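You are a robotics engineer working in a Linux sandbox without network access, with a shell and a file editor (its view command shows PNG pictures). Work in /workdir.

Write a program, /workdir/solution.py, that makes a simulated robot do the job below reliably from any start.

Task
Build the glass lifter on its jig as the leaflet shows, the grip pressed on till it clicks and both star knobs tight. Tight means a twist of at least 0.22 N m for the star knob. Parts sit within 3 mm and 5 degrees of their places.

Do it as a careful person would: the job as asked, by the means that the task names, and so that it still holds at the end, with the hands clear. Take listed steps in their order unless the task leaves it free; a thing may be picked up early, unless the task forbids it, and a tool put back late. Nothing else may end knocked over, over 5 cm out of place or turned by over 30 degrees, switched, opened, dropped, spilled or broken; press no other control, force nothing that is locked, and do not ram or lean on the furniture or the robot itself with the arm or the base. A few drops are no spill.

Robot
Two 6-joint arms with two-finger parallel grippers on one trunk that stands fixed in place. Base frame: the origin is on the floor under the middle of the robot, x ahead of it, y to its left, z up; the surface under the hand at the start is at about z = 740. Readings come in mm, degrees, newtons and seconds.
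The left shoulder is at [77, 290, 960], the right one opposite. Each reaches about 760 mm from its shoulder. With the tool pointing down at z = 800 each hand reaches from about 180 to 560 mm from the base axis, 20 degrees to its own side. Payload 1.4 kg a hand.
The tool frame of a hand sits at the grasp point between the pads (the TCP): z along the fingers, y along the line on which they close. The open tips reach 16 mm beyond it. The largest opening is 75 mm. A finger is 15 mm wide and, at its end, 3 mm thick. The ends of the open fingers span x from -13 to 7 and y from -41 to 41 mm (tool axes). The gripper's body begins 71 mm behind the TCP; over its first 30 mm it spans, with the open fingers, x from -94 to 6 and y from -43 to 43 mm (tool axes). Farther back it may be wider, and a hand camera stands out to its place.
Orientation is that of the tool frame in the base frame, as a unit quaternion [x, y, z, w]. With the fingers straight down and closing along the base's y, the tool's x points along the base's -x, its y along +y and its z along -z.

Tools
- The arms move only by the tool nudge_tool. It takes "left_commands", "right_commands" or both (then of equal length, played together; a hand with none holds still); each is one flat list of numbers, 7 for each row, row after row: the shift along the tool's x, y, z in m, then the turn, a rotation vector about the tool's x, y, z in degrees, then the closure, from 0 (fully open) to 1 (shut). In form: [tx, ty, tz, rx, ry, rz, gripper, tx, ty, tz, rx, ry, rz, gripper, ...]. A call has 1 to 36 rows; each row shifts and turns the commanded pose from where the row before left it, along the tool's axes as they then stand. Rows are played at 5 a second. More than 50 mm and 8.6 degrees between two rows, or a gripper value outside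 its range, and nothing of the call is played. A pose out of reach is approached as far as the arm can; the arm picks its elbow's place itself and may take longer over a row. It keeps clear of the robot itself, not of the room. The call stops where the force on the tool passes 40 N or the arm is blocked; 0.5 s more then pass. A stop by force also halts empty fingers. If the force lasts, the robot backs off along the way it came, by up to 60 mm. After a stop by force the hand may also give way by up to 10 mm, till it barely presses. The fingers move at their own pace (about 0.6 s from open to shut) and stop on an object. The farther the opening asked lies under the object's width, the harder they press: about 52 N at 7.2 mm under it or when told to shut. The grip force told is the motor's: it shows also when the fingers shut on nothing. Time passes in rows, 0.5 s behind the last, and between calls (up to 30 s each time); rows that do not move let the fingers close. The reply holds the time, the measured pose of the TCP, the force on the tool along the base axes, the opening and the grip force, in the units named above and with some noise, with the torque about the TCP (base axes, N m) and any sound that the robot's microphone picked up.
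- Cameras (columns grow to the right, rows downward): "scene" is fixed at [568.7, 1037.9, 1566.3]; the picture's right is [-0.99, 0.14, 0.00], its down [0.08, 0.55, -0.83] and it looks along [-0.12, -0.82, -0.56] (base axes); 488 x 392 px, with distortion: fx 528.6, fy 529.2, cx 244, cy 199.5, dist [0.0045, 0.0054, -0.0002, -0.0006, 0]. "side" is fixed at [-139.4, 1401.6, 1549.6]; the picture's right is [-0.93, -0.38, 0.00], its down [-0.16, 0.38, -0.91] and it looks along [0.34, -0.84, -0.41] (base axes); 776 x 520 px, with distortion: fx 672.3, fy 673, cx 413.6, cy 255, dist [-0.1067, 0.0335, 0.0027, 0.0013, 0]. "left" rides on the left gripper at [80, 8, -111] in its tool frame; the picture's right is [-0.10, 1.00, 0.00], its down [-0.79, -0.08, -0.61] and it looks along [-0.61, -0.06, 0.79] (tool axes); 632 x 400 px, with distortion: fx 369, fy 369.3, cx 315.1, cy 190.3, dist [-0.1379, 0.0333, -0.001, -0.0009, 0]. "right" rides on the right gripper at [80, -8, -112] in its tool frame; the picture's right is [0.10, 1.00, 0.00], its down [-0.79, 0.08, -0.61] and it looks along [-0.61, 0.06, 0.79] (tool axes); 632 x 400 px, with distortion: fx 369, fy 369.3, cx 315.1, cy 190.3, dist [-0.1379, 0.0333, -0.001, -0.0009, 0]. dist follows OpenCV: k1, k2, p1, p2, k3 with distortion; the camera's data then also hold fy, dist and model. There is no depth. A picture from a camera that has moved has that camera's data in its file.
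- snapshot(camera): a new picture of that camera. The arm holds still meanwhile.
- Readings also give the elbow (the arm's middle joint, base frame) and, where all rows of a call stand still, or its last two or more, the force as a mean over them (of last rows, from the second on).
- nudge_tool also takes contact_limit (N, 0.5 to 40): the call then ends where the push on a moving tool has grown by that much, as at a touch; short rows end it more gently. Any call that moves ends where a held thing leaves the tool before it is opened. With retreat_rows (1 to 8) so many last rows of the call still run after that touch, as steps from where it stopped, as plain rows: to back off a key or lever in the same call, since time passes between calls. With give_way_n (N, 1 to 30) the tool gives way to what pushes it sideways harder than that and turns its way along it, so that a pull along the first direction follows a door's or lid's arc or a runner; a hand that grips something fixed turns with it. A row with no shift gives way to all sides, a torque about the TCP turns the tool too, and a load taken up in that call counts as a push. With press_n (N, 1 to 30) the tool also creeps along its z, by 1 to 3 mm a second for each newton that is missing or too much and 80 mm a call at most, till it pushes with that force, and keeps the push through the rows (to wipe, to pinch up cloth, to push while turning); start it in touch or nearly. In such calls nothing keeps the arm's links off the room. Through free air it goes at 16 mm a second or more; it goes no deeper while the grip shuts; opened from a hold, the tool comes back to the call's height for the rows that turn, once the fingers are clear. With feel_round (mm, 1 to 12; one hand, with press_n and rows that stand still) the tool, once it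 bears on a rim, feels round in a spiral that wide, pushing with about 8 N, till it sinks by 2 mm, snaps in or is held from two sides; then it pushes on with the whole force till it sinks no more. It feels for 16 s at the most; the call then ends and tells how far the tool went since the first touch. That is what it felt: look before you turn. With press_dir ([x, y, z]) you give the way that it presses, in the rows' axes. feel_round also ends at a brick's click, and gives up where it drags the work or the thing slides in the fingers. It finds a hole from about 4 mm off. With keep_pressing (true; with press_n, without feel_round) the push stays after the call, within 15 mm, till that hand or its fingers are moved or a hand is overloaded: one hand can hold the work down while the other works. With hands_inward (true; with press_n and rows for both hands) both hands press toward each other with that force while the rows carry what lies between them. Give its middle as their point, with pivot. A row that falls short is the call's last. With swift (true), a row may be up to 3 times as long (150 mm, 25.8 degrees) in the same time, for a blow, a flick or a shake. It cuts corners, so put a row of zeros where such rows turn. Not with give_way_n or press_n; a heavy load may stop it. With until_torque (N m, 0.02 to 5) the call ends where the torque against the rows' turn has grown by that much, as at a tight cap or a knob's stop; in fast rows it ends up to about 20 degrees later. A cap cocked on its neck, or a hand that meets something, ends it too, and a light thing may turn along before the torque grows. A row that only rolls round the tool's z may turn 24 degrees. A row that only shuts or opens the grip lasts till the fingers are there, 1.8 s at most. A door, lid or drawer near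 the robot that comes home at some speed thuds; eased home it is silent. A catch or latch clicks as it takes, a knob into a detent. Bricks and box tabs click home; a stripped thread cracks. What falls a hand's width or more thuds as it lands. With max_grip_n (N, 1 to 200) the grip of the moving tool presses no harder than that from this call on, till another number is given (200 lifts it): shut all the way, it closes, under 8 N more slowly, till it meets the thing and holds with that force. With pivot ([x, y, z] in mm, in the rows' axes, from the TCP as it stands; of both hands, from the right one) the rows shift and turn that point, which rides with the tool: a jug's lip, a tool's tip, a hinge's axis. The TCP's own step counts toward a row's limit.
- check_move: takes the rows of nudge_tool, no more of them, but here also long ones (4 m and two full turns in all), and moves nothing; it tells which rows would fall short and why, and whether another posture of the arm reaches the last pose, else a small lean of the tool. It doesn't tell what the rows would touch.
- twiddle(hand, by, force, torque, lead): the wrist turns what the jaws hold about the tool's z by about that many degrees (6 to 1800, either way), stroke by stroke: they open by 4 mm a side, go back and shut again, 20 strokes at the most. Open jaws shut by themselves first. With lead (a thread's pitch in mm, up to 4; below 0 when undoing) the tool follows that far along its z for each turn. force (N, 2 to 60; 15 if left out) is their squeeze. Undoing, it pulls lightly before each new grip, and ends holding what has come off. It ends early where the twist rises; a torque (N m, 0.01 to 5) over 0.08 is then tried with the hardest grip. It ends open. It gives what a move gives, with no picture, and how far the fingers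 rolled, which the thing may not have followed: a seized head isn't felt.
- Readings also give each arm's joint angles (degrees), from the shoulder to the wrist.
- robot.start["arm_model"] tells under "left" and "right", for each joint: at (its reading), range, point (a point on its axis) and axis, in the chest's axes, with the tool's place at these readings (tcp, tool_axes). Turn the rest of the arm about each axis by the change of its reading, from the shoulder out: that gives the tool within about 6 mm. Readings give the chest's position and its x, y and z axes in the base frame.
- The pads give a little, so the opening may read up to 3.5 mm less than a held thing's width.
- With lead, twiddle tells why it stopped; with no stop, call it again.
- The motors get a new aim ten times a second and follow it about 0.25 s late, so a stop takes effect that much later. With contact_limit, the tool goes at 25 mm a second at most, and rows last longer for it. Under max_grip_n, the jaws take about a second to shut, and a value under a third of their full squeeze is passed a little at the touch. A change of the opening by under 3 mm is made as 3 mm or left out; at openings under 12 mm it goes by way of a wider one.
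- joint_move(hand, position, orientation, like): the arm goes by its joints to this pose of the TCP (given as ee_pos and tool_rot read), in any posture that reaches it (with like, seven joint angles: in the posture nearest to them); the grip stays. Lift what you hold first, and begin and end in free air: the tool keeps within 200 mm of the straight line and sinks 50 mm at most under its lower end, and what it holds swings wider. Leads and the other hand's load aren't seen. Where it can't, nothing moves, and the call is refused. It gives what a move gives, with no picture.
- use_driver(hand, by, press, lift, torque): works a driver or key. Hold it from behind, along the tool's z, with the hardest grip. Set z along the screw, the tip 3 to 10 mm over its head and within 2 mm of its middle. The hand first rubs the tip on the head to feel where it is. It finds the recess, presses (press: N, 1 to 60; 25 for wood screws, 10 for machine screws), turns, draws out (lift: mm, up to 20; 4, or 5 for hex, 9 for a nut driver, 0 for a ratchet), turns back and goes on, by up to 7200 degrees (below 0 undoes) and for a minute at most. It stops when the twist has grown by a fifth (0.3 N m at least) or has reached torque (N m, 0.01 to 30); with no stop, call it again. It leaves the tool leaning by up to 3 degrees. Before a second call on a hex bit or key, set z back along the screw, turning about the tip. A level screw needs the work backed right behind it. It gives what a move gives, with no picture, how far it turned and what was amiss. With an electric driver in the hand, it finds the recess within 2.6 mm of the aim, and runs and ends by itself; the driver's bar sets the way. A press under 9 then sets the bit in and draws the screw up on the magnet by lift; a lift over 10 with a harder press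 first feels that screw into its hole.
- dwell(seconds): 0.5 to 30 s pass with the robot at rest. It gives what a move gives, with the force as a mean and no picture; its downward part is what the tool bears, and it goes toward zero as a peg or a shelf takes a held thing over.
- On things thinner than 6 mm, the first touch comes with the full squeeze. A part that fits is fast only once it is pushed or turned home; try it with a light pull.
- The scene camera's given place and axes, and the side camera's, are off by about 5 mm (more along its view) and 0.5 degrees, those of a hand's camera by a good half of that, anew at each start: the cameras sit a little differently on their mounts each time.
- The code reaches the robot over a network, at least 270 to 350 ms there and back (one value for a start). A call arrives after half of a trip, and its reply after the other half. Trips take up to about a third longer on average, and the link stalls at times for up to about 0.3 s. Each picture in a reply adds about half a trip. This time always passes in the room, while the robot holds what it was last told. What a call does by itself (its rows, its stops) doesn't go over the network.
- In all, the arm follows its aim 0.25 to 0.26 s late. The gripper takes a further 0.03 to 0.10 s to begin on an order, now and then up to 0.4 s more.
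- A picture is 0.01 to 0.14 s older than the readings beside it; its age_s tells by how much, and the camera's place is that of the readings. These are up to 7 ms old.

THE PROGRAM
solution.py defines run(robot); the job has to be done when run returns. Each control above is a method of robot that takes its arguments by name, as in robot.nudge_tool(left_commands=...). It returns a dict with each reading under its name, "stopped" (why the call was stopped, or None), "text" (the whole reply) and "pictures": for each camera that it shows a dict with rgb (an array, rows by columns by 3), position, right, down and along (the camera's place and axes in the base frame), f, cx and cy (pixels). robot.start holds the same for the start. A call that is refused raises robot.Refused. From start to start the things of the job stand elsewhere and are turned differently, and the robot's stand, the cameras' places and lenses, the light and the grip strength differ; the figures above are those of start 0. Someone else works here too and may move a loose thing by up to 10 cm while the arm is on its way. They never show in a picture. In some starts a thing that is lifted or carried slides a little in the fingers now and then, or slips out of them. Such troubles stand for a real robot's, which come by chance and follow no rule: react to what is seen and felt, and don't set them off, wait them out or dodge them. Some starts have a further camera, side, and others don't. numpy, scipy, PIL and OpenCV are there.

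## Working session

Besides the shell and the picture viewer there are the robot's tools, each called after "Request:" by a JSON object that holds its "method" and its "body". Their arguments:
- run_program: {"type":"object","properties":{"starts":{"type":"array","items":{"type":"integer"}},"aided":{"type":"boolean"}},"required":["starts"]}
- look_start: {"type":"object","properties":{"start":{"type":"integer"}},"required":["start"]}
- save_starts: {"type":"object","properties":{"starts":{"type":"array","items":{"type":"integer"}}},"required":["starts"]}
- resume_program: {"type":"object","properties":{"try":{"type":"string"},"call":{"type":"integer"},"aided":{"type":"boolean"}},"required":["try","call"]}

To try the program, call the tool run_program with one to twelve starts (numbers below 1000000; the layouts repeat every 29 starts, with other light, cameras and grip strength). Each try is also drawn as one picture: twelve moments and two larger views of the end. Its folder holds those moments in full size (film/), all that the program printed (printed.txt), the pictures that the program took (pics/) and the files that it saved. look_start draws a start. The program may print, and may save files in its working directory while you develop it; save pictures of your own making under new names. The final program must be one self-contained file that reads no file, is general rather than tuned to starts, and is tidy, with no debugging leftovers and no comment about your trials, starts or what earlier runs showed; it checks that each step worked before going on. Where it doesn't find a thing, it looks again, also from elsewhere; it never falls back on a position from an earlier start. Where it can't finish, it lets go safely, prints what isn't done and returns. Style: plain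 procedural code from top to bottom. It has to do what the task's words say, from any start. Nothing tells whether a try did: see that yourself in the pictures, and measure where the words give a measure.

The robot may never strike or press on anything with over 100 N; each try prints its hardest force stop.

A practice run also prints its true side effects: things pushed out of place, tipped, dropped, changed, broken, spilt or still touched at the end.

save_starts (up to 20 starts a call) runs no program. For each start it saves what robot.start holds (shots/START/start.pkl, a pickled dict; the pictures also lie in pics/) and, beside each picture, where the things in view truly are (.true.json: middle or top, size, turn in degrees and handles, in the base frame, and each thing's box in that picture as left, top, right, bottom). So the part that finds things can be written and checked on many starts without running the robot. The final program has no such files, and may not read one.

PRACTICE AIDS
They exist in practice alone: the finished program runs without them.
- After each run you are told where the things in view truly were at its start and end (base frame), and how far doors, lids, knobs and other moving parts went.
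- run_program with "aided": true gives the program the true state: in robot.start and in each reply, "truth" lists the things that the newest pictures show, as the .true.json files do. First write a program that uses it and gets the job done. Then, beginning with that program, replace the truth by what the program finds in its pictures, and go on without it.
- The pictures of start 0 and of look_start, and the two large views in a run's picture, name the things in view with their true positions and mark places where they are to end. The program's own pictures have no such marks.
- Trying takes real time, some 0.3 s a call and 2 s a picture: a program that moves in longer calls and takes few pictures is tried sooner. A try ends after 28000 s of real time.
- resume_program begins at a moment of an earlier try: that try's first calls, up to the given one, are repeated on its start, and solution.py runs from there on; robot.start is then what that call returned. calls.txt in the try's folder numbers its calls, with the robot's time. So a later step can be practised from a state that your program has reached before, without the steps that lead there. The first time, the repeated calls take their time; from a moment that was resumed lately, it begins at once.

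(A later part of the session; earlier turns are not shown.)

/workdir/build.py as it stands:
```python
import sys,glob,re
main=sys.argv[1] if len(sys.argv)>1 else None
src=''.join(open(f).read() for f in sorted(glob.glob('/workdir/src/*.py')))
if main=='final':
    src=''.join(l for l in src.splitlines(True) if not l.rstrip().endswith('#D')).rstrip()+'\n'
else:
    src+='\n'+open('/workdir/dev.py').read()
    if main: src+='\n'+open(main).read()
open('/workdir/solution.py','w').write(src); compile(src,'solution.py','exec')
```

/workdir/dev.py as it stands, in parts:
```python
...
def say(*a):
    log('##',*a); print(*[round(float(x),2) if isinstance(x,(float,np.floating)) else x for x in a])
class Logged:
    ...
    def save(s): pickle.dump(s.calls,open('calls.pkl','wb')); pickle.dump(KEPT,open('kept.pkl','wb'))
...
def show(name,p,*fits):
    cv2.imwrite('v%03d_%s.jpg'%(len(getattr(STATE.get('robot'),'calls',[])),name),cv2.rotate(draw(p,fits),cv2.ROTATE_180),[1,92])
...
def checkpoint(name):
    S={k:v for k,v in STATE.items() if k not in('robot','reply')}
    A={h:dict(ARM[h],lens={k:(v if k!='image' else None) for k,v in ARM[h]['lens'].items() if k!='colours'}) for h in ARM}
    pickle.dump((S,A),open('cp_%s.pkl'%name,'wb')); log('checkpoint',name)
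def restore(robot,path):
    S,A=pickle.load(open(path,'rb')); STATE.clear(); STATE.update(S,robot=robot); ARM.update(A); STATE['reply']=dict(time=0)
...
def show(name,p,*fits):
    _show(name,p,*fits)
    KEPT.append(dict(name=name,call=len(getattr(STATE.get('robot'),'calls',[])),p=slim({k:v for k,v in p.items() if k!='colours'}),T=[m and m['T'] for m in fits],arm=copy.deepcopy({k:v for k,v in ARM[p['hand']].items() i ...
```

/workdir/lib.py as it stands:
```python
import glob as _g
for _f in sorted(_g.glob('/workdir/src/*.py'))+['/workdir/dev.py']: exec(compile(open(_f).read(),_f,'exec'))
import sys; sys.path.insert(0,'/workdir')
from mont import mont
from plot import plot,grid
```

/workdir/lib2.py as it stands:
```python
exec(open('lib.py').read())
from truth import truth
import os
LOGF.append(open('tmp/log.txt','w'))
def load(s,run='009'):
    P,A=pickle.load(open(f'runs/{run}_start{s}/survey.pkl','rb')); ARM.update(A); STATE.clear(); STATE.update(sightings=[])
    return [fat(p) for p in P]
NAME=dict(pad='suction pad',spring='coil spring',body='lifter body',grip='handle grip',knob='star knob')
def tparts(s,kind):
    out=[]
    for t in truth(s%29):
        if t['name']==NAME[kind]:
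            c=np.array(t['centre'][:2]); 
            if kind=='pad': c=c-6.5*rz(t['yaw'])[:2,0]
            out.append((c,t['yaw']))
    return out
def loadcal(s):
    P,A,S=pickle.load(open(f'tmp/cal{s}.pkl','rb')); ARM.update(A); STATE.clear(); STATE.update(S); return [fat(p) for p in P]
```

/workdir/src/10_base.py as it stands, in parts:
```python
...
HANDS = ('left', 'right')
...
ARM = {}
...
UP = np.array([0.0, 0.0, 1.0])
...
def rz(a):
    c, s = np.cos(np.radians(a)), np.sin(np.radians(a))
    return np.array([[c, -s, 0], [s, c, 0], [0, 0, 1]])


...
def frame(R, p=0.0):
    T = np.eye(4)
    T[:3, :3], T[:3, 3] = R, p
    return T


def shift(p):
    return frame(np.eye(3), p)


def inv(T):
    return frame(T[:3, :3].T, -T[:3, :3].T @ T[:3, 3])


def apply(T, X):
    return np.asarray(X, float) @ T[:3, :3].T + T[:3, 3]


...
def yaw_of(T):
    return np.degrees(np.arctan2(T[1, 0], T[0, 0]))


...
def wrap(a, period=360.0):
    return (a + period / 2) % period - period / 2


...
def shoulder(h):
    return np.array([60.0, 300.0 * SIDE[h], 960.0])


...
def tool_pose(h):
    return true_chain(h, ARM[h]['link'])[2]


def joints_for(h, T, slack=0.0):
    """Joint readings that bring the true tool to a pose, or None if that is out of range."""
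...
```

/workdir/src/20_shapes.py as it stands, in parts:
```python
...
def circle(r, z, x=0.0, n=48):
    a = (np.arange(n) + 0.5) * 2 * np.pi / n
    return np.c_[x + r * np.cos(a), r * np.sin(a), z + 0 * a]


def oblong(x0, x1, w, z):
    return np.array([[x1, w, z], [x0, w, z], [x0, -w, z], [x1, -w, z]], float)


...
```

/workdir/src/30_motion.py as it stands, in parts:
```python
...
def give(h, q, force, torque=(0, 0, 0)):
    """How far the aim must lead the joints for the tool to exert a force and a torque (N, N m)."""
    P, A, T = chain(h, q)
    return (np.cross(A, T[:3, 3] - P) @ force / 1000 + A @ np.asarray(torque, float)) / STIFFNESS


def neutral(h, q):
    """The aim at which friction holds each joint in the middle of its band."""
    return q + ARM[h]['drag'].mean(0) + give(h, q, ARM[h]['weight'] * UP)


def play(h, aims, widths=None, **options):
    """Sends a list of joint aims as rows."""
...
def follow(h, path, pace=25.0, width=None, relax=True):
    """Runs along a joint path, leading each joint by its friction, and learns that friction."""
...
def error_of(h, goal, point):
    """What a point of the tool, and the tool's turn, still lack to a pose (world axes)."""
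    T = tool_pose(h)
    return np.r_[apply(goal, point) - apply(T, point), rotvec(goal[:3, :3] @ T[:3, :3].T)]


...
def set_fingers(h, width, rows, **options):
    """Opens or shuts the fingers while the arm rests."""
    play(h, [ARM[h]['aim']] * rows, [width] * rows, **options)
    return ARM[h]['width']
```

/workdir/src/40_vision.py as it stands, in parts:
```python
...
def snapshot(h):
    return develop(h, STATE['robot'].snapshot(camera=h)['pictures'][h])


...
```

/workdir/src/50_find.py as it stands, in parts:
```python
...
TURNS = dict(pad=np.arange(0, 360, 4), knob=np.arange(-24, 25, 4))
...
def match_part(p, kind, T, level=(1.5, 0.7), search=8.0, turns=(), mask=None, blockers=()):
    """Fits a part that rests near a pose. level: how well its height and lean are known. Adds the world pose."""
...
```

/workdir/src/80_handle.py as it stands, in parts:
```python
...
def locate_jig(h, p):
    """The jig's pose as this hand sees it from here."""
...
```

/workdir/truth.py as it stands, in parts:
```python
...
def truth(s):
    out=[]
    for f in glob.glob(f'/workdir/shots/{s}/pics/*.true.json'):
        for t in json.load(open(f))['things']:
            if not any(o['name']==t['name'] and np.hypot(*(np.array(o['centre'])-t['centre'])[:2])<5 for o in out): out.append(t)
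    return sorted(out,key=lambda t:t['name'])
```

View /workdir/tmp/m.png

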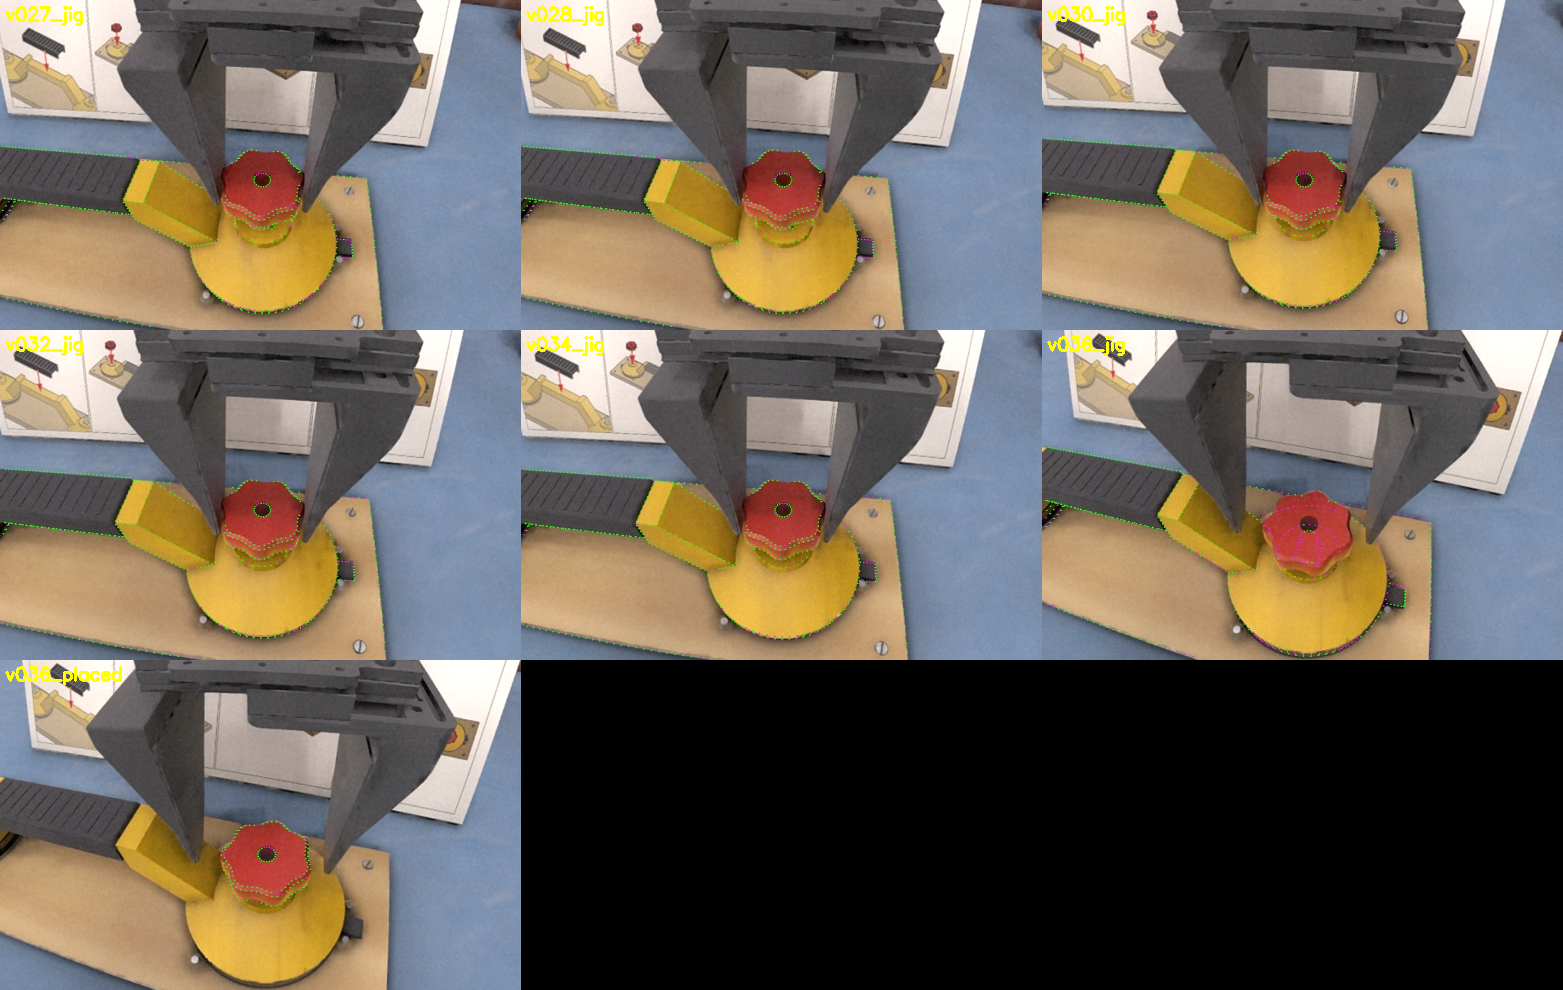

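```bash
cd /workdir && cat > m_b.py <<'E'
def swung(T,centre,angle,sink=0.0):
    return shift(centre-sink*UP)@frame(rz(-angle))@shift(-centre)@T
def arc(h,T,centre,a0,a1,lead=0.0):
    return [joints_for(h,swung(T,centre,a,lead*(a-a0)/360),4) for a in np.linspace(a0,a1,2+int(abs(a1-a0)/5))[1:]]
def run(robot):
    robot=Logged(robot); restore(robot,'/workdir/runs/017_start9/cp_knobon.pkl')
    try:
        h='right'; arm=ARM[h]; t=arm['held']
        p=snapshot(h); J=locate_jig(h,p)
        T=tool_pose(h); c=(T@arm['in hand'])[:3,3]; rel=shift(-c)@T
        say(c,arm['q']); arm['held']=None; arm['weight']=0
        set_fingers(h,0.0,5,max_grip_n=10)
        S=102.86; a0=0
        for k in range(26):
            T=shift(c)@rel
            r=follow(h,arc(h,T,c,a0,S/2,1.5),26,relax=False)
            e=error_of(h,swung(T,c,S/2),inv(T)[:3,:3]@(c-T[:3,3])); w=arm['width']; tq=r[h+'_ft_torque']; f=r[h+'_force']
            set_fingers(h,52.0,3)
            follow(h,arc(h,T,c,S/2,-S/2),32); a0=-S/2
            p=snapshot(h); J=locate_jig(h,p); m=match_part(p,'knob',shift(c),(2,2),4,TURNS['knob']); show('knob',p,m)
            M=inv(J)@m['pose']; c=m['pose'][:3,3]
            say(k,'err',e[[0,1,2,5]],w,tq[2],f,'knob',M[:3,3].round(1),round(wrap(yaw_of(M),360/7),1),round(m['score'],2),r.get('heard'))
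            checkpoint('s%d'%k)
            if abs(e[5])>3 and M[2,3]<35: break
            set_fingers(h,0.0,6)
    except Exception: say(traceback.format_exc()[-700:])
    robot.save()
E
python build.py m_b.py && echo built
```

```text
built
```

Request:
{"method": "resume_program", "body": {"try": "017_start9", "call": 297}}

```text
start 9: the program ran to its end; ended at 1057 s after 132 calls; force stops 0; side effects: lift knob1 is still touched; picture: runs/018_start9/film.png
truly, at the start (base frame, mm): suction pad middle [558.0, 256.0, 763.0], turned -26.0 degrees; coil spring middle [389.0, 149.0, 747.0], turned 81.0 degrees; suction pad middle [264.0, -448.0, 763.0], turned -58.0 degrees; coil spring middle [413.0, -381.0, 747.0], turned -139.0 degrees; lifter body middle [270.0, -148.0, 766.0], turned -91.0 degrees; handle grip middle [473.0, -312.0, 747.0], turned -100.0 degrees; star knob middle [338.0, 235.0, 749.0], turned -109.0 degrees; star knob middle [506.0, -439.0, 749.0], turned -92.0 degrees; leaflet middle [611.0, -128.0, 873.0], turned -91.0 degrees
truly, at the end (base frame, mm): suction pad middle [407.0, 47.0, 775.0], turned 92.0 degrees; coil spring middle [389.0, 149.0, 747.0], turned 81.0 degrees; suction pad middle [405.0, -206.0, 776.0], turned -91.0 degrees; lifter body middle [406.0, -80.0, 785.0], turned -90.0 degrees; handle grip middle [406.0, -80.0, 805.0], turned -90.0 degrees; star knob middle [338.0, 235.0, 749.0], turned -109.0 degrees; star knob middle [405.0, -199.0, 794.0], turned 135.0 degrees; leaflet middle [611.0, -128.0, 873.0], turned -91.0 degrees
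] knob [-120.6    1.2   39.8] -13.1 0.9 None
2 err [ 0.72 -0.84  1.27 -0.68] 41.3 0.04 [1.4, -0.4, 0.4] knob [-120.4    0.9   39.5] -12.6 0.88 None
3 err [-0.22  0.32 -0.22 -0.25] 41.0 0.04 [0.9, -0.1, 0.0] knob [-120.2    0.9   39.4] -11.7 0.92 None
4 err [-0.1  -0.52  0.78  0.04] 41.3 0.06 [2.3, 0.6, -0.1] knob [-119.9    0.6   39.1] -11.4 0.92 None
5 err [-0.14 -0.13  0.33 -0.26] 41.1 0.03 [2.3, 0.0, -0.8] knob [-119.5    0.3   38.6] -10.9 0.92 None
6 err [ 0.15 -0.4   0.11 -0.29] 41.1 0.03 [1.6, 0.2, 0.5] knob [-119.6    0.2   38.2] -10.1 0.87 None
7 err [-0.56 -0.16  0.7  -0.28] 41.0 0.06 [1.6, 0.3, -0.2] knob [-119.2    0.1   37.9] -8.7 0.89 None
8 err [ 0.28 -0.9   1.17 -0.51] 41.1 0.06 [1.1, -0.4, -0.4] knob [-119.1   -0.2   37.4] -7.3 0.87 None
9 err [ 0.13 -0.21  0.44 -0.25] 41.0 0.04 [1.5, 0.0, 0.3] knob [-118.7   -0.1   37. ] -6.7 0.9 None
10 err [-0.16  0.33  0.01 -0.43] 41.1 0.08 [1.2, 0.3, -0.5] knob [-118.6    0.1   36.6] -5.4 0.92 None
11 err [-0.23  0.54 -0.03 -0.03] 40.8 0.01 [1.5, 0.4, 0.6] knob [-118.6    0.1   36.3] -5.0 0.92 None
12 err [-0.72  0.44  1.15  0.04] 40.8 0.06 [2.1, -0.3, 0.5] knob [-119.1    0.1   36.4] -4.8 0.9 None
13 err [-0.57 -0.31  1.13 -0.16] 40.6 0.09 [1.5, -0.9, 0.0] knob [-118.5    0.2   35.6] -3.6 0.88 None
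14 err [-0.13  0.09 -0.4  -0.37] 40.6 0.04 [0.8, -0.1, 0.5] knob [-118.6   -0.1   35.3] -3.4 0.87 None
15 err [ 0.06 -0.3   0.54 -0.26] 40.5 0.05 [0.6, 0.0, 0.3] knob [-118.6    0.    34.9] -2.3 0.9 None
16 err [ 0.06 -0.05  1.2  -0.35] 40.5 0.05 [-0.1, 0.6, 0.3] knob [-118.7    0.1   34.8] -1.4 0.86 None
17 err [-0.18 -0.11  0.57 -0.25] 40.3 0.05 [1.2, 0.1, -1.0] knob [-118.4    0.1   34.6] -0.4 0.93 None
18 err [-0.11 -0.19  0.88 -0.44] 40.3 0.04 [0.2, 0.3, 0.2] knob [-118.4    0.    34.1] 0.2 0.86 None
19 err [ 0.19 -0.4  -0.21 -0.11] 40.3 0.06 [-0.7, -0.3, -0.3] knob [-118.4    0.3   34. ] 1.0 0.93 None
20 err [ 0.03 -0.55  0.98 -0.23] 40.3 0.05 [1.0, -0.8, 0.1] knob [-118.    -0.    33.1] 1.7 0.85 None
21 err [-0.03  0.42 -0.64 -0.27] 40.3 0.06 [1.0, -0.2, 0.3] knob [-118.3    0.3   33.3] 1.3 0.9 None
22 err [ 0.38 -0.08  0.82 -1.33] 41.1 0.24 [1.5, 1.1, 0.7] knob [-118.2    0.3   32.8] 13.9 0.86 None
23 err [ 4.12 -3.29 -0.18 -0.44] 41.0 0.18 [1.2, 0.8, -0.4] knob [-119.3    0.6   32.8] 11.5 0.86 None
24 err [ 5.58 -5.63  0.52 -1.23] 40.5 0.29 [1.5, 2.0, -0.3] knob [-119.6    0.3   32.5] 7.1 0.85 None
25 err [ 3.05 -3.64 -0.93 -0.31] 40.8 0.22 [0.9, 1.0, 0.3] knob [-119.5   -0.7   32.5] 7.3 0.83 None
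```

```bash
cd /workdir; grep "checkpoint s2[12]" runs/018_start9/log.txt; head -c 500 runs/018_start9/printed.txt; cat > m_b.py <<'E'
def run(robot):
    robot=Logged(robot); restore(robot,'/workdir/runs/018_start9/cp_s22.pkl')
    try:
        h='right'; arm=ARM[h]
        def look():
            p=snapshot(h); J=locate_jig(h,p); m=match_part(p,'knob',J@shift([-119,0,33]),(2,2),4,TURNS['knob']); show('knob',p,m); M=inv(J)@m['pose']
            return M[:3,3].round(1),round(wrap(yaw_of(M),360/7),1)
        say(look()); set_fingers(h,0.0,6,max_grip_n=200); y0=yaw_of(tool_pose(h)); say(look(),arm['width'],arm['drag'][:,5])
        for tq in (.1,.2,.3,.3,.4,.4,.5,.5,.6,.6,.7,.7,.8,.8,1,1,1.2,1.2,1.5,1.5,1.8,1.8,2.2,2.2):
            aim=neutral(h,arm['q'])+give(h,arm['q'],np.zeros(3),[0,0,-tq])
            r=play(h,[aim]*4)
            say(tq,round(wrap(y0-yaw_of(tool_pose(h))),1),r[h+'_ft_torque'][2],r[h+'_width'],r.get('heard'),look() if tq in(.5,.8,1.2,2.2) else '')
    except Exception: say(traceback.format_exc()[-700:])
    robot.save()
E
python build.py m_b.py && echo built
```

```text
111  991.7 checkpoint s21
116 1007.1 checkpoint s22
[ 404.94 -191.95  794.53] [ 13.48  37.61   3.32 -39.19   2.19 -15.5 ]
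0 err [-0.19  1.48 -0.99 -0.02] 40.8 0.03 [1.0, -0.6, -0.9] knob [-121.     0.9   40.8] -13.9 0.88 None
1 err [-2.55  1.84 -1.03 -0.19] 41.0 0.05 [1.8, -0.3, 0.1] knob [-120.6    1.2   39.8] -13.1 0.9 None
2 err [ 0.72 -0.84  1.27 -0.68] 41.3 0.04 [1.4, -0.4, 0.4] knob [-120.4    0.9   39.5] -12.6 0.88 None
3 err [-0.22  0.32 -0.22 -0.25] 41.0 0.04 [0.9, -0.1, 0.0] knob [-120.2    0.9   39.4] -11.7 0.92 None
4 err [-0.1  -0.52built
```

Request:
{"method": "resume_program", "body": {"try": "018_start9", "call": 413}}

```text
start 9: the program ran to its end; ended at 1057 s after 35 calls; force stops 0; side effects: lift knob1 is still touched; picture: runs/019_start9/film.png
truly, at the start (base frame, mm): suction pad middle [558.0, 256.0, 763.0], turned -26.0 degrees; coil spring middle [389.0, 149.0, 747.0], turned 81.0 degrees; suction pad middle [264.0, -448.0, 763.0], turned -58.0 degrees; coil spring middle [413.0, -381.0, 747.0], turned -139.0 degrees; lifter body middle [270.0, -148.0, 766.0], turned -91.0 degrees; handle grip middle [473.0, -312.0, 747.0], turned -100.0 degrees; star knob middle [338.0, 235.0, 749.0], turned -109.0 degrees; star knob middle [506.0, -439.0, 749.0], turned -92.0 degrees; leaflet middle [611.0, -128.0, 873.0], turned -91.0 degrees
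truly, at the end (base frame, mm): suction pad middle [407.0, 48.0, 775.0], turned 91.0 degrees; coil spring middle [389.0, 149.0, 747.0], turned 81.0 degrees; suction pad middle [405.0, -205.0, 776.0], turned -91.0 degrees; lifter body middle [406.0, -79.0, 786.0], turned -91.0 degrees; handle grip middle [406.0, -79.0, 806.0], turned -91.0 degrees; star knob middle [338.0, 235.0, 749.0], turned -109.0 degrees; star knob middle [405.0, -198.0, 794.0], turned 117.0 degrees; leaflet middle [611.0, -128.0, 873.0], turned -91.0 degrees
(array([-118.1,    0.2,   32.7]), np.float64(13.9))
(array([-117.5,    0.1,   32.6]), np.float64(13.9)) 40.5 [-2.42  0.79]
0.1 -0.0 0.01 40.5 None 
0.2 -0.0 0.06 40.5 None 
0.3 -0.0 0.21 40.5 None 
0.3 -0.0 0.14 40.5 None 
0.4 0.2 0.23 40.5 None 
0.4 0.3 0.23 40.5 None 
0.5 0.6 0.3 40.5 None (array([-117.6,   -0. ,   32.7]), np.float64(13.2))
0.5 0.9 0.25 40.5 None (array([-117.5,    0.1,   32.7]), np.float64(12.9))
0.6 1.4 0.38 40.5 None 
0.6 1.9 0.39 40.5 None 
0.7 2.4 0.43 40.5 None 
0.7 2.9 0.42 40.5 None 
0.8 3.6 0.56 40.5 None (array([-117.7,    0.1,   33. ]), np.float64(10.1))
0.8 4.4 0.49 40.5 None (array([-117.6,    0.1,   32.8]), np.float64(9.5))
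1 5.9 0.55 40.5 None 
1 7.0 0.59 40.5 None 
1.2 9.2 0.69 40.5 None (array([-117.9,    0.5,   32.1]), np.float64(6.1))
1.2 11.0 0.73 40.5 None (array([-117.7,    0.3,   32.3]), np.float64(4.3))
1.5 14.5 0.82 40.5 None 
1.5 19.2 0.63 40.1 None 
1.8 25.1 0.73 39.8 None 
1.8 29.6 0.91 39.8 None 
2.2 35.4 1.04 39.8 None (array([-118.6,    0.3,   32.6]), np.float64(-7.0))
2.2 40.8 1.2 40.0 None (array([-118.5,    0.1,   32.5]), np.float64(-10.9))
```

```bash
cd /workdir && cat truth.py && cat > t24.py <<'E'
exec(open('lib2.py').read())
ims=[]; sc=.34
def px(X): X=np.atleast_2d(X); return np.c_[(560-X[:,1])*sc,(900-X[:,0])*sc].round().astype(np.int32)
for s in range(20):
    im=np.full((int(760*sc),int(1240*sc),3),255,np.uint8)
    for h in HANDS:
        for r in(535,630): cv2.circle(im,tuple(px(shoulder(h))[0].tolist()),int(r*sc),(200,200,200),1)
    o=[]
    for t in truth(s):
        c=np.array(t['centre']); a,b=np.array(t['size'][:2])/2
        P=apply(frame(rz(t['yaw']),c),oblong(-a,a,b,0))
        col={'suction pad':(60,60,60),'coil spring':(200,0,0),'lifter body':(0,200,230),'handle grip':(0,140,0),'star knob':(0,0,230),'leaflet':(220,180,220)}[t['name']]
        if t['name'] in('suction pad','coil spring','star knob'): cv2.circle(im,tuple(px(c)[0].tolist()),int(b*sc),col,-1)
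        else: cv2.polylines(im,[px(P)],True,col,2)
        d=[np.linalg.norm(c[:2]-shoulder(h)[:2]) for h in HANDS]; h=HANDS[int(np.argmin(d))]; v=c-shoulder(h)
        if min(d)>560 and t['name']!='leaflet': o.append('%s %s %d%s'%(t['name'].split()[1],h[0],min(d),' rel%d'%wrap(t['yaw']-np.degrees(np.arctan2(v[1],v[0])),180) if 'grip' in t['name'] else ''))
    if os.path.exists(f'tmp/cal{s}.pkl'):
        J=pickle.load(open(f'tmp/cal{s}.pkl','rb'))[2]['jig']; cv2.polylines(im,[px(apply(J,oblong(-195,195,60,0)))],True,(60,120,180),2)
    cv2.putText(im,str(s),(4,18),0,.6,(0,0,0),2); ims.append(cv2.copyMakeBorder(im,1,1,1,1,0)); print(s,o)
cv2.imwrite('tmp/m.png',np.vstack([np.hstack(ims[i:i+4]) for i in range(0,20,4)]))
E
python t24.py
```

```text
import json,glob,numpy as np
def truth(s):
    out=[]
    for f in glob.glob(f'/workdir/shots/{s}/pics/*.true.json'):
        for t in json.load(open(f))['things']:
            if not any(o['name']==t['name'] and np.hypot(*(np.array(o['centre'])-t['centre'])[:2])<5 for o in out): out.append(t)
    return sorted(out,key=lambda t:t['name'])
0 ['spring r 661', 'grip r 585 rel77']
1 []
2 []
3 ['spring l 624']
4 ['spring l 569']
5 []
6 []
7 ['spring l 654', 'grip r 599 rel-81']
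8 []
9 []
10 ['grip r 583 rel-36']
11 ['spring r 607', 'knob l 570']
12 []
13 []
14 ['grip r 663 rel-33', 'knob l 610']
15 ['spring r 566']
16 ['grip r 715 rel33', 'knob l 588', 'knob r 642']
17 ['grip r 596 rel-70', 'knob l 631']
18 ['spring l 571', 'spring r 561', 'grip r 662 rel70']
19 ['knob r 621']
```

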